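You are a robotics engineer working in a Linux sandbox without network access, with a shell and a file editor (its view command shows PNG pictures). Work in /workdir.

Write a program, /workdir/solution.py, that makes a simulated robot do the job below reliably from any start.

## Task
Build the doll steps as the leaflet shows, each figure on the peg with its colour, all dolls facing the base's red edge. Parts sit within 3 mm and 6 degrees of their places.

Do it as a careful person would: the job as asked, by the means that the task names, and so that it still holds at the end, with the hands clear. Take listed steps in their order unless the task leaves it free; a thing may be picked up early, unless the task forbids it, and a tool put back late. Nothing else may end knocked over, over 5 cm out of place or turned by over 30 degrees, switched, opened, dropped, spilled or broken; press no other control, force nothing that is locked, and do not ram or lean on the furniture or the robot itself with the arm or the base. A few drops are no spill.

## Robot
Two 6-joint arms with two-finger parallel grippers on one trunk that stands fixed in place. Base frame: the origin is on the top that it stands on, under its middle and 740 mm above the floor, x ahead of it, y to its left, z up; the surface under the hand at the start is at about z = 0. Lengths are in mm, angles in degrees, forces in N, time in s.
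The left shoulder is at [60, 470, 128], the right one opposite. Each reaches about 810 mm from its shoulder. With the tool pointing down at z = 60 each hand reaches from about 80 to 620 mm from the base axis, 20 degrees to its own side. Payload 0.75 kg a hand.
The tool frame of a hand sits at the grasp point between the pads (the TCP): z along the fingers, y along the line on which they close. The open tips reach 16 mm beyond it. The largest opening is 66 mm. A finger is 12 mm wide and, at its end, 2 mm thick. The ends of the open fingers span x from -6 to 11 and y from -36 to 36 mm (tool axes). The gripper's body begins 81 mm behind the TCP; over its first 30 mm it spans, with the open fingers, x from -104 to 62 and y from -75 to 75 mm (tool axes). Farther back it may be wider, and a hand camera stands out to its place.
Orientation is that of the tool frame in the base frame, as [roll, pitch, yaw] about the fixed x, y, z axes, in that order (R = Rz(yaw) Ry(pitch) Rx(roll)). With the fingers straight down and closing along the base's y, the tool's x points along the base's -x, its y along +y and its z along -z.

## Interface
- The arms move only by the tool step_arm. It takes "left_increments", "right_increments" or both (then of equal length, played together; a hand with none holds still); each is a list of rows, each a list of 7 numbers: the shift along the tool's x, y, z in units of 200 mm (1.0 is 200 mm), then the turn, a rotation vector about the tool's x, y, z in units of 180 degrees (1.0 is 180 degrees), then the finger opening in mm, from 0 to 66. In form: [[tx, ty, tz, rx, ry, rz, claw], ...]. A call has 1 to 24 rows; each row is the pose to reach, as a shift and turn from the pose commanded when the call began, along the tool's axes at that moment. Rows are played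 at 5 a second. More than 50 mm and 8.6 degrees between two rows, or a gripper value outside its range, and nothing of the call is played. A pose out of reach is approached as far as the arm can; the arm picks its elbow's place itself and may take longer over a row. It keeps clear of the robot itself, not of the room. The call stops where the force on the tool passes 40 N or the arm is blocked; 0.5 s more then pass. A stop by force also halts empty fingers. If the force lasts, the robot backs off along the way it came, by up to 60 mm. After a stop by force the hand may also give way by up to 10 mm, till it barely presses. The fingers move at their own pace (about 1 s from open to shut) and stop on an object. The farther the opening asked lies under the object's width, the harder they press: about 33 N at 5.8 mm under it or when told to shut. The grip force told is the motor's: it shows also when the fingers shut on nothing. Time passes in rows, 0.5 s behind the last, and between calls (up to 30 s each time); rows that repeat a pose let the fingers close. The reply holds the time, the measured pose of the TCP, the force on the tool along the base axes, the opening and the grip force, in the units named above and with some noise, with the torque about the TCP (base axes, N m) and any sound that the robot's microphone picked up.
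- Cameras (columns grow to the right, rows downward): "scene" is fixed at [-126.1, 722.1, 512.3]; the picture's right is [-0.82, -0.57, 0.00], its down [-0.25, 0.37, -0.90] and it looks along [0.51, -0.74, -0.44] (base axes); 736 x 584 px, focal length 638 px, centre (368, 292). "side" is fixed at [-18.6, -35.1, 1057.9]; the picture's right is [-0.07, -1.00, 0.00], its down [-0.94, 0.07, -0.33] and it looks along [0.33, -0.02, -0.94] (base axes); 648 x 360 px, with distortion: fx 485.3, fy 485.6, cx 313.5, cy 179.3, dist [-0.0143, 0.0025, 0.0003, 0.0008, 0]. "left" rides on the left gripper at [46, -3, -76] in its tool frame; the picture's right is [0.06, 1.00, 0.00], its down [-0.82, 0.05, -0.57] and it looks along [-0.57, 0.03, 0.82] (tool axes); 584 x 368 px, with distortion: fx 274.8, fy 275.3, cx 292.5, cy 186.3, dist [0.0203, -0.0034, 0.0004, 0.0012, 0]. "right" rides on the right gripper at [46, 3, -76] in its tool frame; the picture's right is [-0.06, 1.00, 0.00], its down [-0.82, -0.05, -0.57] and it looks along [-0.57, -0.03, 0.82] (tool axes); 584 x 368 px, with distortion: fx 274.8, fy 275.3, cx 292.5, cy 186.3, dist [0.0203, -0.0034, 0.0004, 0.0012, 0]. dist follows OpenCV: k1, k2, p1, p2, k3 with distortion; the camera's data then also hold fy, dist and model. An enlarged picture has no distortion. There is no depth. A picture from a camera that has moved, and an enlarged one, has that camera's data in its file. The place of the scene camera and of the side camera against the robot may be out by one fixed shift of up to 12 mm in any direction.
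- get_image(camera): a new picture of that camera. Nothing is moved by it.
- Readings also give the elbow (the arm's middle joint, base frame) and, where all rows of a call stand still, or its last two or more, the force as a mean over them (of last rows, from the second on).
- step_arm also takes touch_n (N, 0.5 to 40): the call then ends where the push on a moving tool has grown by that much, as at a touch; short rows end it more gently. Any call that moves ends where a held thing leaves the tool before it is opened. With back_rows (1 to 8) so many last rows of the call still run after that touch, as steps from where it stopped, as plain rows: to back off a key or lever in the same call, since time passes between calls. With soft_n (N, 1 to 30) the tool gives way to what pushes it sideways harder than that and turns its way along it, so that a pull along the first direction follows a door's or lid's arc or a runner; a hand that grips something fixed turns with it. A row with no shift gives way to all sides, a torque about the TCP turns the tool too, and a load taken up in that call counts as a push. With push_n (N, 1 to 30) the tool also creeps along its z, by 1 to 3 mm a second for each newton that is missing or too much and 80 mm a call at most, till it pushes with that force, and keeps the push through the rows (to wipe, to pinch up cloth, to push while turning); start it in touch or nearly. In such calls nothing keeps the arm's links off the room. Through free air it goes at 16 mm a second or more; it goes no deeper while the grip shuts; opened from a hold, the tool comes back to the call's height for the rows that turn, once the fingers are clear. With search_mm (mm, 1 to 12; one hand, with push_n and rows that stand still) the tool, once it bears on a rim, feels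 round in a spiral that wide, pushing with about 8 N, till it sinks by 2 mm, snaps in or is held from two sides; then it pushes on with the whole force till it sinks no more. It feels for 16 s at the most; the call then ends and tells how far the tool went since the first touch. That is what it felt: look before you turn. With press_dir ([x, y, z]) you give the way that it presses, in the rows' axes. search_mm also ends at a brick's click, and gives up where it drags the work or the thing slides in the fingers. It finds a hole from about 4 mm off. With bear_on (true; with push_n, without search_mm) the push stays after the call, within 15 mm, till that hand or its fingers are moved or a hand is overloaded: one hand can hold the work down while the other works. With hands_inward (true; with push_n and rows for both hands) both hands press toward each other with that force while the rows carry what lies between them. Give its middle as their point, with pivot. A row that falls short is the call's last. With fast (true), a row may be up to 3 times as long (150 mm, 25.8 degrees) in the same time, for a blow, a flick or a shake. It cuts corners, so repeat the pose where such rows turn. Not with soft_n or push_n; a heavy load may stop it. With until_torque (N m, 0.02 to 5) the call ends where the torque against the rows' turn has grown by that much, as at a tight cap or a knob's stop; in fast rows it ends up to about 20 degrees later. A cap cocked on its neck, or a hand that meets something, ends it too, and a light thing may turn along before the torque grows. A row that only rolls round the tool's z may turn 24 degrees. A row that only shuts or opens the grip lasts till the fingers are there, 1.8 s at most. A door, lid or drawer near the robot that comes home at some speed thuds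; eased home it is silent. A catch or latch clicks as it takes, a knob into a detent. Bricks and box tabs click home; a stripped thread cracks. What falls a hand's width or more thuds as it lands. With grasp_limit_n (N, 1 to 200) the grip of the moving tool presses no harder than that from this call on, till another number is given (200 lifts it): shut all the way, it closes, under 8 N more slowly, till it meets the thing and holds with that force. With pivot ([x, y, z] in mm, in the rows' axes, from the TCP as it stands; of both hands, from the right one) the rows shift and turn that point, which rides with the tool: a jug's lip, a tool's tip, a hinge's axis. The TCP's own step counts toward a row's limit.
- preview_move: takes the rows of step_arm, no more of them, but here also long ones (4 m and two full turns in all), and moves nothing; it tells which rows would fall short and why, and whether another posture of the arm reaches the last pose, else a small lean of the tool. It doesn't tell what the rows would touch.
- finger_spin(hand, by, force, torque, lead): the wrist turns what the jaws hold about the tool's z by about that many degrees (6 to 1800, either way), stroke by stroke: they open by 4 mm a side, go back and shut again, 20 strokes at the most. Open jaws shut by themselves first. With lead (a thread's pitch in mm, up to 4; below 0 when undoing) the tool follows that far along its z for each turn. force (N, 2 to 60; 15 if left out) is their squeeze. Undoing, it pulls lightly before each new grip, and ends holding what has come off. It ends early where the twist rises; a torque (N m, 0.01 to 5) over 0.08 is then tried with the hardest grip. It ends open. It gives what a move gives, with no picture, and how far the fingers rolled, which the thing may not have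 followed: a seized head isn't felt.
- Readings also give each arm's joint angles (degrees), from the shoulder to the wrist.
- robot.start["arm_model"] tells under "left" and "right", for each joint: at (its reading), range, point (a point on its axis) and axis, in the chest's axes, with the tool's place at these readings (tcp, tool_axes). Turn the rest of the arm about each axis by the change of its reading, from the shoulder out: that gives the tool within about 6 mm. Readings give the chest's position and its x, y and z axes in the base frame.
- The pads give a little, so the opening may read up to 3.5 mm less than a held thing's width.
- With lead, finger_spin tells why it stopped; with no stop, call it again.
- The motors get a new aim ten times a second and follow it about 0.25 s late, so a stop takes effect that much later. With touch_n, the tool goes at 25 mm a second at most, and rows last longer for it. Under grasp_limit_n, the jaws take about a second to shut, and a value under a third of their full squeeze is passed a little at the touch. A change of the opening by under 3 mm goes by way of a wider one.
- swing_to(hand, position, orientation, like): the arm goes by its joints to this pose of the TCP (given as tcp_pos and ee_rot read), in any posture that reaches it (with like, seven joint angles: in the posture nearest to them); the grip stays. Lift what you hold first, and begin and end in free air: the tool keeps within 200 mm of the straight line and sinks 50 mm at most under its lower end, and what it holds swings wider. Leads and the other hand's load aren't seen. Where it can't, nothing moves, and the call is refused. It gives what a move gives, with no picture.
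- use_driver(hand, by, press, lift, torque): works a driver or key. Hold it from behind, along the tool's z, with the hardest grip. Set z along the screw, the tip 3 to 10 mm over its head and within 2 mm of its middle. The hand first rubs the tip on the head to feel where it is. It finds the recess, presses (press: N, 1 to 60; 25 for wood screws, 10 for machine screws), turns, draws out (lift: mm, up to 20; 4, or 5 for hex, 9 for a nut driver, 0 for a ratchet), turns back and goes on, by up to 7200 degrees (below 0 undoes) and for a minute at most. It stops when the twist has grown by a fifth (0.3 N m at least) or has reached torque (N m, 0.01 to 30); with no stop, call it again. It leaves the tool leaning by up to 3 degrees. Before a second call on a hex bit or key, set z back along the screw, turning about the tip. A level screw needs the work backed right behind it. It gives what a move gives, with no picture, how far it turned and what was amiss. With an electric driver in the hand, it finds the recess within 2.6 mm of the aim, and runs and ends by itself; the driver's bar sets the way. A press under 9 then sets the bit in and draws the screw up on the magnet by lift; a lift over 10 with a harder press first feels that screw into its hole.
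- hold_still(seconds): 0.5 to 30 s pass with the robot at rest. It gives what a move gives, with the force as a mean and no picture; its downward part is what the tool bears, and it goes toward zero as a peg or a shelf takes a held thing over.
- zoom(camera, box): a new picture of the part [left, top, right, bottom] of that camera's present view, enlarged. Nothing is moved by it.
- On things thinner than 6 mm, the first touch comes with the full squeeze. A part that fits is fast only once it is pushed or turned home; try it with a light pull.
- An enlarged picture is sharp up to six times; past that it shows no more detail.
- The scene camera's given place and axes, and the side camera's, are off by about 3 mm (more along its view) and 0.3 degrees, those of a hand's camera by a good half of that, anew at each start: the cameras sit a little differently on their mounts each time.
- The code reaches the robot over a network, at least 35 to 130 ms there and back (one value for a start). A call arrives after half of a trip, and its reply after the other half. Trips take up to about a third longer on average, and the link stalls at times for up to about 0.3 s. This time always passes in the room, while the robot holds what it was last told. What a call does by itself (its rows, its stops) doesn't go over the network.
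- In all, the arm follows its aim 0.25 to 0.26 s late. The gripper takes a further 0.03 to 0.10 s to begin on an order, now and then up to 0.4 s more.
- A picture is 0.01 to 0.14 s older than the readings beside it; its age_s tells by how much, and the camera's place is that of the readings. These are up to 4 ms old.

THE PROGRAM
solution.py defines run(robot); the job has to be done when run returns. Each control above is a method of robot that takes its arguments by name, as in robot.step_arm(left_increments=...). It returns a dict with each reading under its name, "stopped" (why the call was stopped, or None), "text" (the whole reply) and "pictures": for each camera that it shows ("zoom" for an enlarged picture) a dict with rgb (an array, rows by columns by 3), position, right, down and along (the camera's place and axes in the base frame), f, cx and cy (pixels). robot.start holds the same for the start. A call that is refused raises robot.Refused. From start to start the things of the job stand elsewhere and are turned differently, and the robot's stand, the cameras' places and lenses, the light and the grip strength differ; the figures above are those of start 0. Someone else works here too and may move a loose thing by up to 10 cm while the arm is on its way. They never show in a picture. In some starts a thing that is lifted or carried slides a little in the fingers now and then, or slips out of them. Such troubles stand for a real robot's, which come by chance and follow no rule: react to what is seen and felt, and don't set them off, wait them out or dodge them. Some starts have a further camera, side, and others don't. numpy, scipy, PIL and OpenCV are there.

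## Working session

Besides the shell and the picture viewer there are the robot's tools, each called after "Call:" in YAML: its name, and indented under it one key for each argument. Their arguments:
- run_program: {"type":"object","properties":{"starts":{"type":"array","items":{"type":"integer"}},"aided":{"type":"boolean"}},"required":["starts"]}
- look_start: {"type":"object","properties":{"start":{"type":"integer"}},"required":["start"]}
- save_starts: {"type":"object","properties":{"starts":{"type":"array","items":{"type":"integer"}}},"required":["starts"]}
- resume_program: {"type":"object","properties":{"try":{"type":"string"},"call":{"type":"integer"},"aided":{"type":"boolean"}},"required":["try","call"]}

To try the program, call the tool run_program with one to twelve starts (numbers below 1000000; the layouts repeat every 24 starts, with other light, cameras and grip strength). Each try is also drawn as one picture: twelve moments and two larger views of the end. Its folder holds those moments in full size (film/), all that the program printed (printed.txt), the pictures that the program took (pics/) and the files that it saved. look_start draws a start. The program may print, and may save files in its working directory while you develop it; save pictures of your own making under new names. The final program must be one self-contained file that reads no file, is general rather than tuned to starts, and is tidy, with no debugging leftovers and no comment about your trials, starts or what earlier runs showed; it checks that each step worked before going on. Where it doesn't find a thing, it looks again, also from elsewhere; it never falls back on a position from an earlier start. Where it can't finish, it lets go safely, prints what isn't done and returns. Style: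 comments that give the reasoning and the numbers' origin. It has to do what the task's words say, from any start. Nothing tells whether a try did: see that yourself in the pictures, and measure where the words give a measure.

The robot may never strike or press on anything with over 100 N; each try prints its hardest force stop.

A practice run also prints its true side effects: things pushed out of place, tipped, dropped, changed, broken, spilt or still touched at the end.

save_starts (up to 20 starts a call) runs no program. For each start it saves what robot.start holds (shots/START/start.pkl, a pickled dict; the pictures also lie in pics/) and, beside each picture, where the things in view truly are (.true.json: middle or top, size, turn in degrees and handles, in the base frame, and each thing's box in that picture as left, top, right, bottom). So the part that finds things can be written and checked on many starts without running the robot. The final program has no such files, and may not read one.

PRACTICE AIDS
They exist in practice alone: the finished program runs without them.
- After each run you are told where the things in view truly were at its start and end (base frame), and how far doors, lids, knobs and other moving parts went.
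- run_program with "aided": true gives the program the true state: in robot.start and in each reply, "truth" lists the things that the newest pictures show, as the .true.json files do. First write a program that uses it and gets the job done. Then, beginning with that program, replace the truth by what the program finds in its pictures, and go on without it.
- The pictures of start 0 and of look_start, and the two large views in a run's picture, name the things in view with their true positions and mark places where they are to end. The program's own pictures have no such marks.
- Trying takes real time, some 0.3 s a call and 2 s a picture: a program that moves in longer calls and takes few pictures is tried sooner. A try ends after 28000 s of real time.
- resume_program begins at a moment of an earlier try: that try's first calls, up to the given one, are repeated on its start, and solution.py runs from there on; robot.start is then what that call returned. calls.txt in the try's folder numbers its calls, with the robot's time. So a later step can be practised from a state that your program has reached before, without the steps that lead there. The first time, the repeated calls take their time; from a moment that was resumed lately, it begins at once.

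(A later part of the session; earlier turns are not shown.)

```bash
cd /workdir; cat src/j_search.py src/k_plan.py
```

```text
from i_hands import *

# Hand poses (x, y, z, heading, tilt) whose pictures together show the table as far as the arms reach.
OVERVIEW = {"left": [(250, 310, 300, 15, -15), (370, 130, 270, -45, 0), (260, 50, 300, 30, -15),
                     (310, 460, 300, -120, -15), (290, 520, 300, -105, -15)],
            "right": [(310, -120, 270, 60, 0), (170, -190, 270, 0, -15), (230, -270, 300, 0, -15),
                      (400, -420, 300, 60, -15), (360, -460, 300, 105, -15), (350, -540, 300, 120, -15),
                      (320, -540, 270, 15, -15)]}
# The ways a part can lie: turns about its x and y, and how far each may vary (degrees).
RESTS = {"base": [(0, 0, 0, 0)], "tread": [(0, 0, 0, 0), (0, 0, 6, 4), (180, 0, 6, 4)],
         "side": [(0, 0, 0, 0), (0, 90, 5, 6), (0, -90, 5, 6)], "arch": [(0, 0, 0, 0), (90, 0, 8, 4)],
         "doll": [(0, 0, 0, 0), (98, 0, 0, 0), (80, 0, 12, 0)], "pot": [(0, 0, 0, 0), (104, 0, 0, 0), (80, 0, 12, 0)]}


class Search(Hands):
    """Finding the tray and the parts, at the start and whenever one has gone astray."""

    def __init__(self, robot):
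        super().__init__(robot)
        self.base = Part("base", "base", base_shape())
        self.sides = [Part(name, "side", side_shape()) for name in ("first side", "second side")]
        self.treads = [Part(name, "tread", tread_shape(*colours)) for name, colours in TREADS.items()]
        self.arch = Part("arch", "arch", arch_shape())
        self.figures = {paint: Part("pot", "pot", pot_shape()) if paint == GREY else
                        Part(name + " doll", "doll", doll_shape(paint)) for name, paint in FIGURES.items()}
        self.racked = [*self.sides, *self.treads, self.arch]

    def still(self, view):
        """Frees a view from its hand, so that it stays true when the arm moves on."""
        view.hand = Body("past hand", None, view.hand.T)
        return view

    def overview(self, calibrated=True):
        views = []
        for arm in self.arms:
            self.park(self.other(arm))
            for x, y, z, heading, tilt in OVERVIEW[arm.name]:
                for higher in (0, 50):
                    try:
                        self.travel(arm, down((x, y, z + higher), heading, tilt), OPEN)
                    except NoWay:
                        continue
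                    view = self.eyes.snap(arm)
                    if calibrated:
                        self.measure([view])
                    views.append(self.still(view))
                    break
        return views

    def balance(self, arm, views):
        """Sets a camera's colours by the grey felt. Whatever the camera's cast, the common tints in view
        are those of grey things and of wood, and grey is the colder."""
        rgb = np.vstack([cv2.blur(v.rgb, (5, 5))[::3, ::3][v.free[::3, ::3]] for v in views])
        rgb = rgb[np.all((rgb > 25) & (rgb < 235), 1)]
        tint = np.log(rgb[:, ::2] / rgb[:, 1:2])
        some = self.rng.choice(tint, 2000)
        crowd = np.sum(cdist(some, some) < 0.05, 1)
        mode = min(some[crowd > crowd.max() / 4], key=lambda t: t[0] - t[1])
        for _ in range(4):
            near = np.linalg.norm(tint - mode, axis=1) < 0.1
            mode = np.median(tint[near], 0)
        # The pale wall and the leaflet share that tint; the felt is the darker third.
        gain = (110 / np.percentile(rgb[near, 1], 33) / np.exp([mode[0], 0, mode[1]])).astype(np.float32)
        self.eyes.gain[arm] *= gain
        for view in views:
            view.brighten(gain)

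    def find_tray(self, views):
        """The three coloured treads in their rack give the tray away; its edges then fix the arms."""
        treads = Shape()
        for name, (paint, _) in TREADS.items():
            treads.box(paint, (-124, 124), (-26, 26), (0, TREAD_TOP), shift(*RACKS[name]))
        treads.done()
        ground = Ground([Body("rack", slab_shape((0, 800), (-700, 700), treads.lo[2]), np.eye(4))])
        guesses = [best_poses(treads, RESTS["base"], [Evidence(v, [self.room], True)], ground)[0] for v in views]
        order = np.argsort([-score for _, score, _ in guesses])
        self.tray.local = guesses[order[0]][0]
        self.things = [self.tray, *self.racked]
        for part in self.racked:
            part.local, part.parent = shift(*RACKS[part.name]), self.tray
        # The first round teaches the filter; the others place each view with all that it has learnt.
        left = [views[k] for k in order]
        for last in (False, False, True):
            for view in views if last else list(left):
                view.hand.local = self.eyes.predict(view, self.eyes.state)
                result = self.eyes.locate([view], {}, self.things, self.things, learn=not last)
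                TRACE("fit", [view], result)
                if not last and result.found > 0.5:
                    left.remove(view)
        if len(left) > len(views) / 2:
            raise Trouble("the tray was not found")

    def find_leaflet(self, views):
        """The leaflet leans somewhere along the tray's back edge, where it is in the hands' way."""
        leaflet, tries = Body("leaflet", leaflet_shape(), np.eye(4), self.tray), []
        for x in range(-300, 301, 40):
            leaflet.local = shift(x, 212, 0) @ pose(rot_x(-30 * DEG))
            doubt = leaflet.doubt(self.tray.T @ shift(x, 212, 0), (20, 6, 0), (2, 0, 3))
            tries.append((fit(views, {leaflet: doubt}, [leaflet], [leaflet, *self.things]).score, leaflet.local))
        TRACE("leaflet", np.array([t[0] for t in tries]).round())
        leaflet.local = max(tries, key=lambda t: t[0])[1]
        self.things.append(leaflet)

    def ground(self):
        """What a part can rest on; nothing stays on top of the arch or of a figure."""
        return Ground([self.room] + [b for b in self.things
                                     if not (isinstance(b, Part) and (b.figure or b is self.arch))])

    def find(self, parts, views, near=None):
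        """Searches the views for parts whose places are unknown, and adds those found to the things."""
        ground = self.ground()
        evidence = [Evidence(v, [self.room, *self.things], not parts[0].figure) for v in views]

        def search(part):
            return best_poses(part.shape, RESTS[part.kind], evidence, ground, near, 1 if part.figure else 12)

        # The surest is settled first, and one that had claimed the same spot is sought again.
        claims = {part: search(part) for part in parts}
        while claims:
            part = max(claims, key=lambda p: claims[p][0][1])
            guesses = claims.pop(part)
            T, score, shown = guesses[0]
            TRACE("found", part.name, apply(T, part.shape.centre), np.arccos(T[2, 2].clip(-1, 1)) / DEG, score, shown)
            found = score > 0.3
            if found and not part.figure:
                # The colours of the woods differ little, so a large part's edges have the last word.
                support, T = max((self.trace(part, guess[0], views) for guess in guesses), key=lambda r: r[0])
                found = support > 0.45
            if found:
                part.put(T, self.tray)
                part.seated, part.yaw_doubt = False, np.pi * (part.kind == "doll")
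                self.things.append(part)
                for e in evidence:
                    e.explain(part)
                claims.update({p: search(p) for p, rival in claims.items()
                               if np.linalg.norm(apply(rival[0][0], p.shape.centre) - part.middle) < 35})

    def trace(self, part, T, views):
        """The share of a large part's edges that the views bear out near the guess T, and its pose then."""
        body, lean = Part(part.name, part.kind, part.shape), 3.0 * (part.kind != "base")
        body.local = T
        for mm, degrees in ((12, 6), (3, 2)):
            result = fit(views, {body: body.level_doubt(mm, degrees, 2 * lean, lean)}, [body], [body, *self.things])
        TRACE("guess", body.middle, body.T[2, :3], result.seen[body], result.support[body])
        return result.support[body] * result.seen[body] / (result.seen[body] + 30), body.T

    def take_stock(self):
        """Finds everything. Till then, the hands keep above 150 mm, the height of the racked parts."""
        self.fog = [Body("fog", slab_shape((150, 700), (-660, 660), 150), np.eye(4))]
        views = self.overview(calibrated=False)
        self.fog = []
        for arm in self.arms:
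            self.eyes.seat_camera(arm, [v for v in views if v.arm is arm])
            self.balance(arm, [v for v in views if v.arm is arm])
        self.find_tray(views)
        self.find_leaflet(views)
        result = fit(views, {p: p.level_doubt(1.5, 0.7) for p in self.racked}, self.racked, self.things)
        TRACE("fit", views[:1], result)
        self.find([self.base], views)
        self.find(list(self.figures.values()), views)

    def look(self, points, distances, prefer=None, ignore=(), swap=False):
        """Brings a camera to bear on the points: the right one, unless they lie far to the left."""
        for arm in self.arms if (points[:, 1].mean() > 130) != swap else self.arms[::-1]:
            for _ in range(2):
                try:
                    return arm, self.face(arm, points, distances, (0, 15, 30, 45), prefer, ignore)
                except NoWay:
                    self.park(self.other(arm))
        raise NoWay("there is no place to look from")

    def look_round(self, part, headings):
        """One more view of the ground round a lost part's last place, from a heading not yet used."""
        place = np.r_[part.middle[:2], self.ground().under(part.middle[:2]) + 20]
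        # A part is moved by 100 mm at the most; one that falls may roll about as far.
        wide = 100 + part.shape.radius
        ring = place + [(r * np.cos(a), r * np.sin(a), 0) for r in (20, 0.6 * wide) for a in np.arange(6) * 60 * DEG]
        self.fog = [Body("fog", Shape().disc(WOOD, *place[:2], 0, place[2] + part.shape.hi[2], wide).done(), np.eye(4))]
        try:
            arm, heading = self.look(ring, (230, 290, 350, 420), swap=len(headings) == 2,
                                     prefer=lambda h: sum(4 * np.exp(-abs(wrap(h - k))) for k in headings))
        finally:
            self.fog = []
        headings.append(heading)
        view = self.eyes.snap(arm)
        self.measure([view])
        return self.still(view)

    def seek(self, part):
        """Finds a part anew: round its last place, from up to four sides, and failing that everywhere."""
        views, headings, before = [], [], part.middle
        riders = [b for b in self.things if b.rides_on(part)]
        self.things = [b for b in self.things if b not in riders]
        for _ in range(4 if riders else 0):
            with suppress(NoWay):
                views.append(self.look_round(part, headings))
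            if len(views) > 1:
                self.find([part], views, (before, 110 + part.shape.radius))
                if part in self.things:
                    break
        if part not in self.things:
            self.find([part], views + self.overview())
        self.things += [b for b in riders if b is not part]
        if part not in self.things:
            raise Trouble(f"the {part.name} is not to be seen")
        # If it has not moved after all, its edges merely show badly in this light.
        if np.linalg.norm(part.middle - before) < 8 and part.upright:
            part.share = 0.35

    def inspect(self, part):
        """A close look at a part, from the front if it is a doll whose heading is known."""
        front = yaw_of(part.T) + np.pi / 2
        known = part.kind == "doll" and part.upright and part.yaw_doubt < 45 * DEG
        arm, _ = self.look(part.corners(-3), (140, 180, 230) if part.figure else (260, 320),
                           (lambda h: abs(wrap(h - front))) if known else None, [part])
        self.confirm([self.eyes.snap(arm)], part)
        if part.figure:
            self.read_face(arm, part)
from j_search import *


def figure_grasps(figure):
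    """The ways to hold a figure as it now lies. Widths are those that the shut fingers read."""
    if figure.upright:
        # A doll is taken by its head, the pot by its belly; at 25 degrees the camera sees the face.
        for turn, tilt in product(range(-180, 180, 15), (25, 33, 17, 42, 8, -12, -25)):
            # Tilted back and gripping with the fingertips, the hand gets nearest to its own foot.
            cost, tips = abs(tilt - 25) / 10, shift(-6, 0, -6) if tilt < 0 else np.eye(4)
            if figure.kind == "doll":
                yield Grasp(cost + abs(turn) / 60, down((0, 0, HEAD_Z), 90 + turn, tilt) @ tips, 19, 37)
            else:
                yield Grasp(cost, down((0, 0, 23), 90, tilt) @ tips, 32, 48, turn * DEG)
        return
    # From above, with the fingertips. Fingers that point to its foot can stand it up.
    # A doll is taken by the waist, or by the hem where something else is close to that.
    holds = [(0, 31, 21), (4, 10, 29)] if figure.kind == "doll" else [(0, 19, 32)]
    spin = np.arctan2(-figure.T[2, 0], figure.T[2, 1]) + np.pi
    for (cost, height, width), aside, tilt, roll, short, extra in product(
            holds, (0, -15, 15, -30, 30), (52, 44, 62, 90, 115, 130), (0, np.pi), (6, 9, 12), (20, 13)):
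        cost += abs(aside) / 10 + abs(tilt - 52) / 20 + roll / 3 + short / 6 - extra / 10
        yield Grasp(cost, down((0, 0, height), 90, tilt) @ flat(0, 0, -short, roll), width, width + extra,
                    spin + aside * DEG)


@cache
def working_grasps(kind):
    """The ways to hold a side, a tread or the arch for its joint: from above, over its centre of mass."""
    if kind == "tread":
        # Rolled a little, the palm keeps off the arch in the next rack. Off its rack, the grip is shallower.
        return [Grasp(abs(x) / 25 + heading / 180 + abs(tilt - 20) / 10 + abs(roll) / 10 + (z - 11) / 3,
                      down((x, 0, z + 0.4 * abs(roll)), heading, tilt) @ pose(rot_x(roll * DEG)), 51, OPEN)
                for x, z, heading, tilt, roll in product((0, -25, 25), (11, 18.7), (0, 180), (20, 28, 12, 38),
                                                         (0, -5, 5, -7, 7))]
    points, across, width = ([(0, 15, 55), (0, 30, 85)], 90, 8) if kind == "side" else ([(0, 0, 94)], 0, 7)
    return [Grasp(k + flip / 180 + abs(tilt - 22) / 10, down(point, across + flip, tilt), width, width + 17)
            for (k, point), flip, tilt in product(enumerate(points), (0, 180), (22, 30, 12, 40))]


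@cache
def passing_grasps(kind):
    """The ways to pick up such a part when it has fallen over, and to hold it for the other hand."""
    x, y, z = np.eye(3)
    # Each is a point, the way of the fingers, the line on which they close, and the width there.
    if kind == "tread":
        holds = [((at, 0, 4 - 7 * k), k * z, y, 51) for at, k in product((-65, 65), (-1, 1))]
    elif kind == "side":
        holds = [((0, 15, 20), z, x, 8), ((0, 55, 40), -y, x, 8)]
        for k in (-1, 1):
            holds += [((12.5 * k, 54, 84), -k * x, y, 53), ((12.5 * k, -40, 17.5), -k * x, z, 34)]
    else:
        holds = []
        for a, k in product(np.array([90, 55, 125, 25, 155]) * DEG, (-1, 1)):
            point, out = arch_line(a), unit(64 * np.cos(a) * x + SIDE_X * np.sin(a) * z)
            holds += [(point + 12 * k * y, -k * y, out, 17), (point, k * out, y, 7)]
    return [Grasp(3 + abs(tilt) / 20 + short, pose(np.c_[np.cross(line, way), line, way] @ rot_y(tilt * DEG), point)
                  @ flat(0, 0, -short, roll), width, min(width + 18, OPEN))
            for (point, way, line, width), tilt, roll, short in product(holds, (0, -20, 20), (0, np.pi), (0, 1.5, 3))]


def hands_apart(one, other):
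    """The room between two hands that hold the same part with these grasps."""
    a, b = hand_balls(one.opening), hand_balls(other.opening)
    return np.min(cdist(apply(one.T, a[:, :3]), apply(other.T, b[:, :3])) - a[:, 3:] - b[:, 3])


class Planner(Search):
    """Choosing a grasp and the place to go with it."""

    # Half the base's diagonal, 158 mm, fits between the racks only round this point of the tray.
    HUB = shift(0, -15, TRAY_TOP)

    def site(self):
        """Where the steps are built. Turned by 30 degrees, their front looks at the right shoulder, and
        the left arm lays the treads along their length. Both arms reach best on the robot's middle line."""
        x, y, z = (self.tray.T @ self.HUB)[:3, 3]
        return self.base.T if self.base.seated else flat(x, y - np.clip(y, -12, 12), z, -30 * DEG)

    def base_path(self):
        """The base's way to its site in steps of 12 mm or 5 degrees: to the hub, round, and on."""
        hub, site = (self.tray.T @ self.HUB)[:3, 3], self.site()
        yaw = yaw_of(self.base.T)
        turn = wrap(yaw_of(site) - yaw)
        stops = [np.r_[self.base.T[:2, 3], hub[2], yaw], np.r_[site[:3, 3], yaw + turn]]
        if abs(turn) > 12 * DEG:
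            stops[1:1] = [np.r_[hub, yaw], np.r_[hub, yaw + turn]]
        path = stops[:1]
        for a, b in zip(stops, stops[1:]):
            path += list(np.linspace(a, b, int(np.linalg.norm((b - a) / [12, 12, 12, 5 * DEG]) + 1.8))[1:])
        return [flat(*p) for p in path]

    def in_the_way(self, points, spare=0):
        """Whether figures at these points would be swept by the base, or not stand in front of the steps."""
        points = np.c_[points[:, :2], np.full(len(points), TRAY_TOP + 10)]
        swept = np.min([self.base.shape.distance(apply(inv(T), points)) for T in self.base_path()], 0)
        return (swept < 45 + spare) | (apply(inv(self.site()), points)[:, 1] > -135 - spare)

    def spots(self, figure):
        """Up to twelve free and level places for a figure, the best first, each with its cost."""
        xy = np.array(list(product(range(130, 541, 15), range(-520, 0, 15))), float)
        ring = 22 * np.array([(np.cos(a), np.sin(a)) for a in np.arange(16) * np.pi / 8])
        heights = Ground([self.room, self.tray]).under(xy[:, None] + np.vstack([ring, ring / 2, [0, 0]]))
        z = np.where(heights[:, 0] > TRAY_TOP / 2, TRAY_TOP, 0)
        column = np.stack([np.c_[xy, z + height, np.full(len(z), 30)] for height in (15, 50)], 1)
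        free = self.room_for(column, (self.room, self.tray, figure)).min(1) + 30
        # At 330 mm from its shoulder, the right hand can come from nearly all sides.
        cost = abs(np.linalg.norm(xy - self.right.shoulder[:2], axis=1) - 330) / 70 + (70 - free) / 12
        good = (abs(heights - z[:, None]).max(1) < 1.5) & (free > 34) & ~self.in_the_way(xy, 15)
        chosen = []
        for i in np.flatnonzero(good)[np.argsort(cost[good])]:
            if len(chosen) < 12 and all(np.linalg.norm(xy[i] - p[:2]) > 50 for _, p in chosen):
                chosen.append((cost[i], np.r_[xy[i], z[i]]))
        return chosen

    def fits(self, arm, part, T, width, ignore=()):
        """The hand's clearance when it brings the part to, or takes it from, the tool pose T."""
        return self.reach(arm, [T, T @ BACK, shift(0, 0, 38) @ T], width, [part, *ignore])

    def stopovers(self, part):
        """Where a figure can be put down on the way to its peg, as groups of poses, the best first."""
        handy, upright, lying = [], [], []
        for cost, p in self.spots(part):
            away = np.arctan2(*(p - self.right.shoulder)[1::-1])
            for turn in range(-180, 180, 30):
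                T = flat(*p, away + (turn - 90) * DEG)
                # Handy: the right hand can take it from the front, as it has to for the peg.
                front = down((0, 0, HEAD_Z if part.kind == "doll" else 23), 90, 25)
                ready = self.fits(self.right, part, T @ front, 50) > (8 if part.kind == "doll" else 2)
                (handy if ready else upright).append((cost + abs(turn) / 90, T))
                # One that cannot be stood up from here is laid with its head toward the right arm.
                if not part.upright and abs(turn) <= 60:
                    R = rot_z(away + np.pi + turn * DEG - np.arctan2(part.T[1, 2], part.T[0, 2])) @ part.T[:3, :3]
                    lowest = np.min((part.shape.points - part.shape.centre) @ R[2])
                    lying.append((cost + abs(turn) / 90, pose(R, p - [0, 0, lowest] - R @ part.shape.centre)))
        return [[T for _, T in sorted(group, key=lambda c: c[0])] for group in (handy, upright, lying)]

    def can_seat(self, arm, part, grasp, seat):
        """A part goes in with the hand over its middle, and a doll with its face toward the camera."""
        hold = grasp.T
        if hold[2, 2] > -np.cos(44 * DEG) or abs(hold[0, 3]) > 40:
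            return False
        if part.figure and (arm is not self.right or abs(hold[1, 1]) > np.sin(50 * DEG) or hold[0, 1] > 0):
            return False
        return self.fits(arm, part, seat @ hold, grasp.width + 12) > 0.5

    def seaters(self, arm, part, seat):
        return [g for g in sorted(working_grasps(part.kind), key=lambda g: g.cost) if self.can_seat(arm, part, g, seat)]

    def options(self, part, ignore=()):
        """The grasps that an arm can reach now, the best first."""
        found = []
        grasps = figure_grasps(part) if part.figure else working_grasps(part.kind) + passing_grasps(part.kind)
        for grasp, arm in product(grasps, self.arms):
            T = part.T @ flat(0, 0, 0, grasp.spin) @ grasp.T
            room = self.fits(arm, part, T, grasp.opening, ignore) if T[2, 2] < -0.5 else -1
            if room > 0.3:
                usual = self.left if part.kind in ("tread", "arch") else self.right
                found.append((grasp.cost + max(6 - room, 0) / 3 + 2 * (arm is not usual), arm, grasp))
        return [(arm, grasp) for _, arm, grasp in sorted(found, key=lambda o: o[0])]

    def plans(self, part, seat, ignore=()):
        """Each arm and grasp with which the part can go on: straight to the seat if possible, else
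        a figure to a stopover and a large part to the other hand."""
        options = self.options(part, ignore)
        if seat is not None:
            yield from ((arm, grasp) for arm, grasp in options if self.can_seat(arm, part, grasp, seat))
        if not part.figure:
            seaters = {arm: self.seaters(self.other(arm), part, seat)[:20] for arm in self.arms}
            yield from sorted(options, key=lambda o: not any(hands_apart(o[1], g) > 12 for g in seaters[o[0]]))
            return
        for group in self.stopovers(part) if options else ():
            for arm, grasp in options[:60]:
                spin = flat(0, 0, 0, grasp.spin)
                if any(self.fits(arm, part, (T if T[2, 2] > 0.99 else T @ spin) @ grasp.T, grasp.width + 12) > 1.5
                       for T in group):
                    yield arm, grasp

    def takeovers(self, giver, seat):
        """Grasps with which the other hand can take over what the giver holds: first those for the
        joint, then those that leave room for the giver to take it back for the joint."""
        part, hold = giver.held, giver.grasp
        yield from [g for g in self.seaters(self.other(giver), part, seat) if hands_apart(hold, g) > 12][:6]
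        back = self.seaters(giver, part, seat)[:6]
        rooms = [(min(hands_apart(hold, g), max(hands_apart(g, b) for b in back), 25) - g.cost
                  - np.linalg.norm(g.T[:3, 3] - part.shape.skin[0].mean(0)) / 20, g)
                 for g in passing_grasps(part.kind) if back and hands_apart(hold, g) > 12]
        yield from [g for _, g in sorted(rooms, key=lambda r: -r[0])[:8]]

    def meeting(self, giver, grasp):
        """A tool pose for the giver, in free air, at which the other hand reaches the grasp; or None."""
        part, taker, found = giver.held, self.other(giver), []
        for turn in Rotation.random(2500, self.rng).as_matrix():
            T = pose(turn, self.rng.uniform((200, -100, 150), (400, 100, 300)) - turn @ part.shape.centre)
            q = []
            for arm, hold in ((giver, giver.grasp.T), (taker, grasp.T)):
                q += [arm.solve(T @ hold @ back, spare=8) for back in (np.eye(4), BACK) if all(p is not None for p in q)]
            if any(p is None for p in q) or max(np.max(abs(q[k] - q[k + 1])) for k in (0, 2)) > 35 * DEG:
                continue
            ours, theirs = self.balls(giver, q[0], OPEN), taker.balls(q[3], OPEN)
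            links = np.min(cdist(ours[:, :3], theirs[-13:, :3]) - ours[:, 3:] - theirs[-13:, 3])
            if min(links, self.room_for(np.vstack([ours, theirs]), [part]).min()) > 30:
                # Little swinging of the part, and a taker that looks down, as it was calibrated.
                found.append((np.linalg.norm(q[0] - giver.q) + 2 * (T @ grasp.T)[2, 2], T @ giver.grasp.T))
        return min(found, key=lambda f: f[0])[1] if found else None

    def base_stroke(self):
        """The arm, the grasp on a groove's outer wall, and the poses of the longest drag along the path."""
        path, best = self.base_path(), (1, None)
        for arm, x, y, heading, tilt in product(self.arms[::-1], (-122.5, 122.5), (0, -30, 30, -60, 60), (-90, 90), (25, 10)):
            T, steps = down((x, y, BASE_TOP + 9), heading, tilt), 0
            while steps < len(path) and self.reach(
                    arm, [path[max(steps - 1, 0)] @ T, path[steps] @ T, path[steps] @ T @ BACK], 15, [self.base]) > 2:
                steps += 1
            if steps > best[0]:
                best = (steps, (arm, Grasp(0, T, 11, 15), path[:steps]))
            if steps == len(path):
                break
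        if best[1] is None:
            raise NoWay("no hand reaches the base")
        return best[1]
```

```bash
cd /workdir; cat src/f_eyes.py src/f_find.py
```

```text
from e_parts import *
from c_arm import *

WHOLE = (0, 0, 584, 368)
# Corners of a finger and of its carriage, 1 mm too large; y counts from the pad.
FINGER_HULLS = ([(11, -0.8, 17), (-5, -0.8, 17), (-15, -0.8, -55), (22, -0.8, -66), (11, 3.5, 17), (31, 22, -48)],
                [(31.5, 6, -47.5), (31.5, 36, -47.5), (22, 6, -66), (22, 50, -66)])
# Three stretches of a fingertip's outline as the hand's camera sees it: its back, its end and its pad.
FINGERTIP = np.vstack([np.linspace(a, b, 10) for a, b in (
    ((8.7, 2.4, 14.7), (12.8, 7.9, -2.7)), ((7.4, 0, 16), (-0.6, 0, 16)), ((-1.7, 0, 14.6), (-6.2, 0, -11.2)))])


def camera_pose(picture):
    u, _, v = np.linalg.svd(np.array([picture["right"], picture["down"], picture["along"]]).T)
    return pose(u @ v, picture["position"])


class Eyes:
    """The two hand cameras, and what their pictures have told about the arms' errors.

    The readings are up to 6 degrees off, but mostly by fixed amounts per joint. A Kalman
    filter learns these, with the tray's place, from every picture that shows the tray.
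    """

    def __init__(self, robot, arms, tray):
        self.robot, self.arms, self.tray = robot, arms, tray
        self.mount = {a: inv(a.reading) @ camera_pose(robot.start["pictures"][a.name]) for a in arms}
        self.gain = {a: np.ones(3, np.float32) for a in arms}
        self.state = np.zeros(51)
        self.doubt = np.diag(np.r_[ARM_SPREAD, ARM_SPREAD, 30, 30, 4 * DEG] ** 2)

    def seat_camera(self, arm, views):
        """Finds the camera's true place on the hand, up to 3 mm from the given one, by the open fingertips.

        The fingers are what stays dark in all views.
        """
        outline = FINGERTIP + [0, arm.width / 2, 0]
        outline = np.vstack([outline, outline * [1, -1, 1]])

        def pixels(offset):
            return views[0].project(apply(inv(shift(*offset) @ self.mount[arm]), outline))

        light = np.max([view.rgb for view in views], (0, 3)).clip(0, 150).astype(np.uint8)
        (left, top), (right, bottom) = np.rint([pixels(np.zeros(3)).min(0) - 25, pixels(np.zeros(3)).max(0) + 25]).astype(int)
        lit = light > cv2.threshold(light[top:bottom, left:right], 0, 255, cv2.THRESH_OTSU)[0]
        distance = gaussian_filter(distance_transform_edt(lit) - distance_transform_edt(~lit), 1)
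        found = least_squares(lambda offset: map_coordinates(distance, pixels(offset).T[::-1], order=1), np.zeros(3),
                              loss="soft_l1", bounds=(-5, 5))
        TRACE("camera", arm.name, found.x, float(np.median(abs(found.fun))))
        # With a dark thing behind a finger in every view the outline doesn't fit; then the given place stays.
        if np.median(abs(found.fun)) < 1:
            self.mount[arm] = shift(*found.x) @ self.mount[arm]
            for view in views:
                view.mount = self.mount[arm]

    def snap(self, arm, around=None):
        """A picture of the whole view or of the part round some points; zoom undoes the lens."""
        box = np.array(WHOLE, float)
        if around is not None:
            X = apply(inv(arm.hand.T @ self.mount[arm]), around)
            pixels = np.clip(278 * X[:, :2] / np.maximum(X[:, 2:], 1) + box[2:] / 2, 0, box[2:])
            # Pictures are sharp up to six times; more than four adds little but lag to the fit.
            half = box[2:] / 2 * np.clip(max(np.ptp(pixels, axis=0) / box[2:]), 0.25, 1)
            middle = np.clip((pixels.min(0) + pixels.max(0)) / 2, half, box[2:] - half)
            box = np.clip(np.r_[middle - half, middle + half], 0, np.tile(box[2:], 2))
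        return self.view(arm, self.robot.zoom(camera=arm.name, box=box.tolist())["pictures"]["zoom"], arm.width)

    def view(self, arm, picture, width, mind_other=True):
        view = View(picture, arm.hand, small(arm.errors[6:12]) @ self.mount[arm])
        view.arm, view.q = arm, arm.q
        view.brighten(self.gain[arm])
        # The hand's own fingers and their carriages, and the other arm, hide things.
        for k, corners in product((-1, 1), FINGER_HULLS):
            view.hide(apply(inv(view.mount), [(x, k * (width / 2 + y), z) for x, y, z in corners]))
        other = self.arms[arm is self.arms[0]]
        balls = other.balls(other.q, other.width)
        mask = view.free.astype(np.uint8)
        for X, radius in zip(apply(inv(view.camera), balls[:, :3]), balls[:, 3] + 3):
            if mind_other and X[2] > radius and np.linalg.norm(X[:2]) < 1.5 * X[2] + 2 * radius:
                cv2.circle(mask, np.rint(view.project(X)).astype(int).tolist(),
                           int(view.f * radius * np.linalg.norm(X) / X[2] ** 2), 0, -1)
        view.free = mask > 0
        return view

    def predict(self, view, state):
        """For that state, the hand's pose that puts the camera right against the tray."""
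        errors = state[:24] if view.arm is self.arms[0] else state[24:48]
        camera = view.arm.true(view.q, errors) @ small(errors[6:12]) @ self.mount[view.arm]
        moved = flat(*(state[48:50] - self.state[48:50]), 0, state[50] - self.state[50])
        return self.tray.T @ inv(moved) @ inv(self.tray.T) @ camera @ inv(view.mount)

    def prior(self, view):
        """The hand's expected pose, how it depends on the state, and its covariance."""
        tool = self.predict(view, self.state)
        J = np.zeros((6, 51))
        first = 24 * self.arms.index(view.arm)
        for i in [*range(first, first + 24), 48, 49, 50]:
            J[:, i] = six(inv(tool) @ self.predict(view, self.state + 1e-5 * np.eye(51)[i])) / 1e-5
        # What the model leaves unexplained is about 1 mm and a quarter degree.
        doubt = J @ self.doubt @ J.T
        return tool, J, doubt + np.diag(spread(1.0, 0.25) ** 2 + 0.01 * np.diag(doubt))

    def learn(self, view, covariance):
        """Takes the fitted pose of the view's hand, with its covariance, into the filter."""
        tool, J, doubt = self.prior(view)
        gain = self.doubt @ J.T @ np.linalg.inv(doubt)
        step = gain @ six(inv(tool) @ view.hand.T)
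        self.doubt = self.doubt + gain @ (covariance - doubt) @ gain.T
        self.state = self.state + step
        self.arms[0].errors, self.arms[1].errors = self.state[:24], self.state[24:48]
        before, self.tray.local = self.tray.T, self.tray.T @ flat(step[48], step[49], 0, step[50])
        view.hand.local = self.tray.T @ inv(before) @ view.hand.T

    def locate(self, views, free, tracked, scene, learn=True):
        """fit() with the hands free as well. Poses that the pictures don't bear out stay as they were."""
        hands = {v.hand: v for v in views}
        roots = {hand: np.linalg.cholesky(self.prior(v)[2]) for hand, v in hands.items()}
        before, tries = {b: b.local for b in [*hands, *free]}, []
        # In a new posture an arm can be a centimetre out, more than the filter expects, and the model
        # may then lock on to a neighbouring edge. So a poor match is sought again, three times as widely.
        for widen in (1, 3):
            result = fit(views, {**{hand: widen * root for hand, root in roots.items()}, **free}, tracked, scene)
            tries.append((result.found - 0.03 * widen, result, {b: b.local for b in before}))
            for body, local in before.items():
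                body.local = local
            if result.found > 0.75:
                break
        _, result, after = max(tries, key=lambda t: t[0])
        TRACE("widened", tries[0][1].found, result.found)
        for body, local in after.items():
            parts = [b for b in tracked if b.rides_on(body) or body in hands]
            if sum(result.seen[b] * (result.support[b] - 0.35) for b in parts) >= 3:
                body.local = local
        if learn and len(hands) == 1 and result.found > 0.5 and result.shows(self.tray, 0.4, 30):
            self.learn(views[0], result.covariance[:6, :6])
        for arm in self.arms:
            if arm.hand in hands:
                arm.rest = inv(arm.true(arm.q, arm.errors)) @ arm.hand.T
            else:
                arm.hand.local = arm.tool(arm.q)
        return result
from f_eyes import *


# --------------------------------------------------------------------------------------
# Finding a part anew. Each pixel gives the odds that it shows a certain paint rather than
# what is known to lie behind it; a pose is as good as the odds summed over the part's skin.
# --------------------------------------------------------------------------------------
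def colour_code(rgb):
    """One of 32 x 32 x 32 cells, on a root scale so that dark colours are told apart too."""
    k = (np.sqrt(np.clip(rgb, 0, 255)) * 2).astype(int)
    return (k[..., 0] * 32 + k[..., 1]) * 32 + k[..., 2]


def colour_shares(codes):
    counts = np.bincount(codes, minlength=32 ** 3).astype(np.float32).reshape(32, 32, 32)
    return gaussian_filter(counts, 0.6).ravel() / (len(codes) + 1)


@cache
def paint_table(gain):
    """For each paint, the log share of each colour cell under light of all strengths, for a camera's gain."""
    rng, n, table = np.random.default_rng(0), 40000, []
    for colour in COLOURS:
        light = np.exp(rng.normal(-0.45, 0.32, (n, 1)) + rng.normal(0, 0.025, (n, 3)))
        # The wooden table throws warm light on things, and gloss adds white.
        light *= np.exp(rng.exponential(0.08, (n, 1)) * [1, 0.1, -1.2])
        rgb = np.hypot(colour, rng.lognormal(3.3, 0.8, (n, 1))) * light
        table.append(colour_shares(colour_code(np.minimum(rgb, 253 * np.array(gain)))))
    table[HEAD] = 0.6 * table[HEAD] + 0.4 * table[SKIN]
    table[LEAF] = 0.3 * (table[GREEN] + table[GREY] + table[BROWN]) + 0.1 * table[BLACK]
    return np.log(np.array(table) + 1e-6)


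class Evidence:
    """A view, held against the scene that is known to be in it.

    The colours to expect of a wide surface are counted in the view itself, which allows for shadows
    and clutter. Where the part sought could fill much of the surface, the known paints serve.
    """

    def __init__(self, view, scene, fills=False):
        self.view, self.camera, self.table = view, view.camera, paint_table(tuple(view.gain))
        width, height = view.size
        grid = np.stack(np.meshgrid(np.arange(1.5, width + 2, 4), np.arange(1.5, height + 2, 4)), -1)
        depth, label, _ = cast(scene, self.camera[:3, 3], view.rays(grid.reshape(-1, 2)) @ self.camera[:3, :3].T)

        def enlarged(cells):
            return np.kron(cells.reshape(grid.shape[:2]), np.ones((4, 4), cells.dtype))[:height, :width]

        self.depth, self.code, label = enlarged(np.minimum(depth, 1e4)), colour_code(view.rgb), enlarged(label)
        expected = np.full(self.code.shape, 2e-5)
        for paint in np.unique(label[view.free]):
            region = label == paint
            wide = not fills and paint in (NOTHING, WOOD, FELT, WHITE, BLACK) and np.sum(region & view.free) > 5000
            shares = colour_shares(self.code[region & view.free]) if wide else np.exp(self.table[paint])
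            # The scene is a few pixels out, so near a border either side's colours are expected.
            region = cv2.dilate(region.astype(np.uint8), np.ones((7, 7))) > 0
            expected[region] = np.maximum(expected[region], shares[self.code[region]])
        self.expected = np.log(expected)

    def odds(self, paint, row, column):
        return np.clip(self.table[paint, self.code[row, column]] - self.expected[row, column], -2, 3)

    def score(self, shape, R, p, count=150):
        """For many poses: the odds summed over the skin that shows, and the share of it that does."""
        points, paint, normal = (a[:count] for a in shape.skin)
        turn = (self.camera[:3, :3].T @ R).transpose(0, 2, 1)
        X = points @ turn + apply(inv(self.camera), p)[:, None]
        far = np.linalg.norm(X, axis=2)
        pixels = self.view.project(X)
        column, row = np.rint(np.clip(pixels, 0, self.view.size - 1)).astype(int).transpose(2, 0, 1)
        shows = self.view.usable(pixels) & (far < self.depth[row, column] + 10)
        # A point counts by the area that it takes up in the picture, and not at all near the outline.
        shows = shows * np.maximum(-1.7 * np.sum(normal @ turn * X, 2) / far - 0.3, 0)
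        return np.mean(shows * self.odds(paint, row, column), 1), shows.mean(1)

    def explain(self, body):
        """Takes a found part's pixels out of the evidence for others."""
        points = apply(inv(self.camera) @ body.T, body.shape.points)
        if points[:, 2].min() > 10:
            self.view = copy(self.view)
            self.view.hide(points)

    def hints(self, paint):
        """A row for each pixel that speaks for the paint: its weight, the eye, its ray, and how far that goes."""
        row, column = 2 * np.array(np.nonzero(self.view.free[::2, ::2] & (self.depth[::2, ::2] < 900)))
        weight = self.odds(paint, row, column) - 0.8
        rays = self.view.rays(np.c_[column, row]) @ self.camera[:3, :3].T
        return np.c_[weight ** 2, 0 * rays + self.camera[:3, 3], rays, self.depth[row, column]][weight > 0]


class Ground:
    """The height of the scene on a 3 mm grid over the work area."""
    FIRST, LAST = np.array([40.0, -640]), np.array([700.0, 600])

    def __init__(self, scene):
        x, y = np.meshgrid(*(np.arange(a, b + 3, 3) for a, b in zip(self.FIRST, self.LAST)), indexing="ij")
        eye = np.array([0, 0, 1e6])
        rays = unit(np.c_[x.ravel(), y.ravel(), 0 * x.ravel()] - eye)
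        far, paint, _ = cast(scene, eye, rays)
        heights = np.clip(eye[2] + far * rays[:, 2], 0, 400).reshape(x.shape)
        # A figure sinks over a peg.
        self.heights = np.where(paint.reshape(x.shape) == PEG, minimum_filter(heights, 5), heights)

    def under(self, xy):
        at = np.rint((np.clip(xy, self.FIRST, self.LAST) - self.FIRST) / 3).astype(int)
        return self.heights[at[..., 0], at[..., 1]]

    def rest(self, shape, R, xy):
        """Where the shape's origin is when, so turned, it rests with its centre over xy."""
        points = shape.balls[:, :3] - shape.centre
        points = points[::len(points) // 150 + 1] @ R.transpose(0, 2, 1)
        # Drawn in a little, so that a part does not seem to rest on what is merely beside it.
        z = np.max(self.under(xy[:, None] + 0.7 * points[..., :2]) - points[..., 2], 1)
        return np.c_[xy, z] - R @ shape.centre


def best_poses(shape, rests, evidence, ground, near=None, count=1):
    """Distinct poses that the evidence favours, the best first, with their scores and how much shows.

    rests lists the ways it may lie, as turns about its x and y and how far these may vary.
    near, a point and a distance, limits the search.
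    """
    rng = np.random.default_rng(0)
    points, paints, _ = shape.skin
    rests, guesses = np.array(rests, float) * DEG, []

    def turns(x):
        return Rotation.from_euler("ZXY", x[:, 2:5]).as_matrix()

    def judge(x):
        R = turns(x)
        p = ground.rest(shape, R, x[:, :2])
        score, shown = np.sum([e.score(shape, R, p) for e in evidence], 0)
        allowed = np.all((x[:, :2] > ground.FIRST) & (x[:, :2] < ground.LAST), 1) & (p[:, 2] < 175)
        if near is not None:
            allowed &= np.linalg.norm(x[:, :2] - near[0][:2], axis=1) < near[1]
        # A pose that fits well should beat one that fits loosely in more views.
        return np.where(allowed, score / np.sqrt(shown + 0.2), -10), shown, p

    # First guesses put a random point of the skin on the ray of a pixel that has its paint.
    for paint in np.flatnonzero(np.bincount(paints) > 0.04 * len(paints)):
        hints, n = np.vstack([e.hints(paint) for e in evidence]), 500
        if len(hints):
            _, eye, ray, far = np.hsplit(rng.choice(hints, n, p=hints[:, 0] / hints[:, 0].sum()), (1, 4, 7))
            x = np.c_[np.zeros((n, 2)), rng.uniform(0, 2 * np.pi, n), rests[rng.integers(len(rests), size=n)]]
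            R = turns(x)
            point = (R @ points[rng.choice(np.flatnonzero(paints == paint), n), :, None])[..., 0]
            # It lies before what the ray would hit; how far before follows from the ground beneath it.
            height = (eye + ray * far)[:, 2] + rng.uniform(5, 120, n)
            for _ in range(3):
                hit = eye + ray * ((height - eye[:, 2]) / np.minimum(ray[:, 2], -0.05))[:, None]
                x[:, :2] = (hit - point + R @ shape.centre)[:, :2]
                height = (ground.rest(shape, R, x[:, :2]) + point)[:, 2]
            guesses.append(x)
    if not guesses:
        return [(np.eye(4), 0.0, 0.0)]
    x = np.vstack(guesses)
    # The best of each way of lying then climb on their own, in ever smaller random steps.
    score = judge(x)[0]
    x = np.vstack([x[np.argsort(-np.where(np.all(x[:, 3:] == r, 1), score, -20))[:36 // len(rests)]] for r in rests])
    for size, keep in zip((1, 1, 0.7, 0.5, 0.35, 0.25, 0.15, 0.1, 0.06), (36, 24, 16, 12, 8, 6, 4, 3, 1)):
        steps = size * np.c_[np.tile([0.16 * shape.radius] * 2 + [0.25], (len(x), 1)), x[:, 5:], 0 * x[:, 5:]]
        trial = x + steps * rng.normal(size=(min(400 // len(x), 30), len(x), 7))
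        trial[0] = x
        score = judge(trial.reshape(-1, 7))[0].reshape(-1, len(x))
        x = trial[score.argmax(0), np.arange(len(x))][np.argsort(-score.max(0))]
        # One whose points lie within a tenth of the part's size of a better one's adds nothing.
        marks = points[:12] @ turns(x).transpose(0, 2, 1) + judge(x)[2][:, None]
        twins = np.linalg.norm(marks[:, None] - marks, axis=3).mean(2) < 0.2 * shape.radius
        x = x[~np.tril(twins, -1).any(1)][:max(keep, count)]
    score, shown, p = judge(x)
    return [(pose(*T), s, n) for T, s, n in zip(zip(turns(x), p), score, shown)]


def facing(doll, view, scene):
    """The turn about its axis that lays the doll's model face on the one in the view, and its doubt.

    The head is unrolled into a map of azimuth and height, on which the turn is a shift.
    """
    azimuth, z = np.meshgrid(np.arange(360) * DEG, np.arange(44.6, 56, 0.3))
    ring = np.sqrt(HEAD_RADIUS ** 2 - (z - HEAD_Z) ** 2)
    out = np.stack([ring * np.sin(azimuth), -ring * np.cos(azimuth), z - HEAD_Z], -1)
    points, eye = apply(doll.T @ shift(0, 0, HEAD_Z), out), view.camera[:3, 3]
    pixels, rays = view.project(apply(inv(view.camera), points)), unit(points - eye)
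    free = cast(scene, eye, rays.reshape(-1, 3))[0].reshape(z.shape) > np.linalg.norm(points - eye, axis=2) - 2
    square_on = -np.sum(out @ doll.T[:3, :3].T * rays, 2) / HEAD_RADIUS
    weight = np.clip(3 * square_on - 0.8, 0, 1) * free * view.usable(pixels)
    r, g, b = view.sample(pixels).transpose(2, 0, 1)

    def match(seen, model):
        return np.fft.irfft(np.sum(np.fft.rfft(seen * weight) * np.fft.rfft(model).conj(), 0))

    # Even in shade, skin is yellower than hair by 35 grey levels; low down, the hair mirrors the dress.
    warm = np.clip((r + g - 2 * b - 36) / 10, -1, 1) * (z > 48)
    score = match(warm, abs(wrap(azimuth)) < HAIRLINE) / np.sum(z[:, 0] > 48)
    # Only the back of the head in view leaves a wide range of turns equally good.
    mean = np.average(np.exp(1j * azimuth[0]), weights=np.exp((score - score.max()) / 2))
    turn, doubt = np.angle(mean), np.sqrt(2 - 2 * min(abs(mean), 1))
    # The eyes, the bindi and the mouth are darker than the skin round them, and sharper marks.
    spots = sum(np.clip(3 * (size - np.hypot(ring * wrap(azimuth - a * DEG), z - h)) + 0.5, 0, 1) for a, h, size in SPOTS)
    light = np.log(g + 10)
    around = [gaussian_filter(x, (5, 10), mode=("nearest", "wrap")) for x in (light * weight, weight)]
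    score = match(around[0] / (around[1] + 1e-6) - light, spots) / spots.sum()
    score = np.where(abs(wrap(azimuth[0] - turn)) < 10 * DEG + doubt, score, 0)
    TRACE("facing", doll.name, turn / DEG, doubt / DEG, float(score.max()))
    if score.max() > 0.15:
        return np.angle(np.sum(np.maximum(score - 0.7 * score.max(), 0) * np.exp(1j * azimuth[0]))), 1.5 * DEG
    return turn, max(doubt, 3 * DEG)
```

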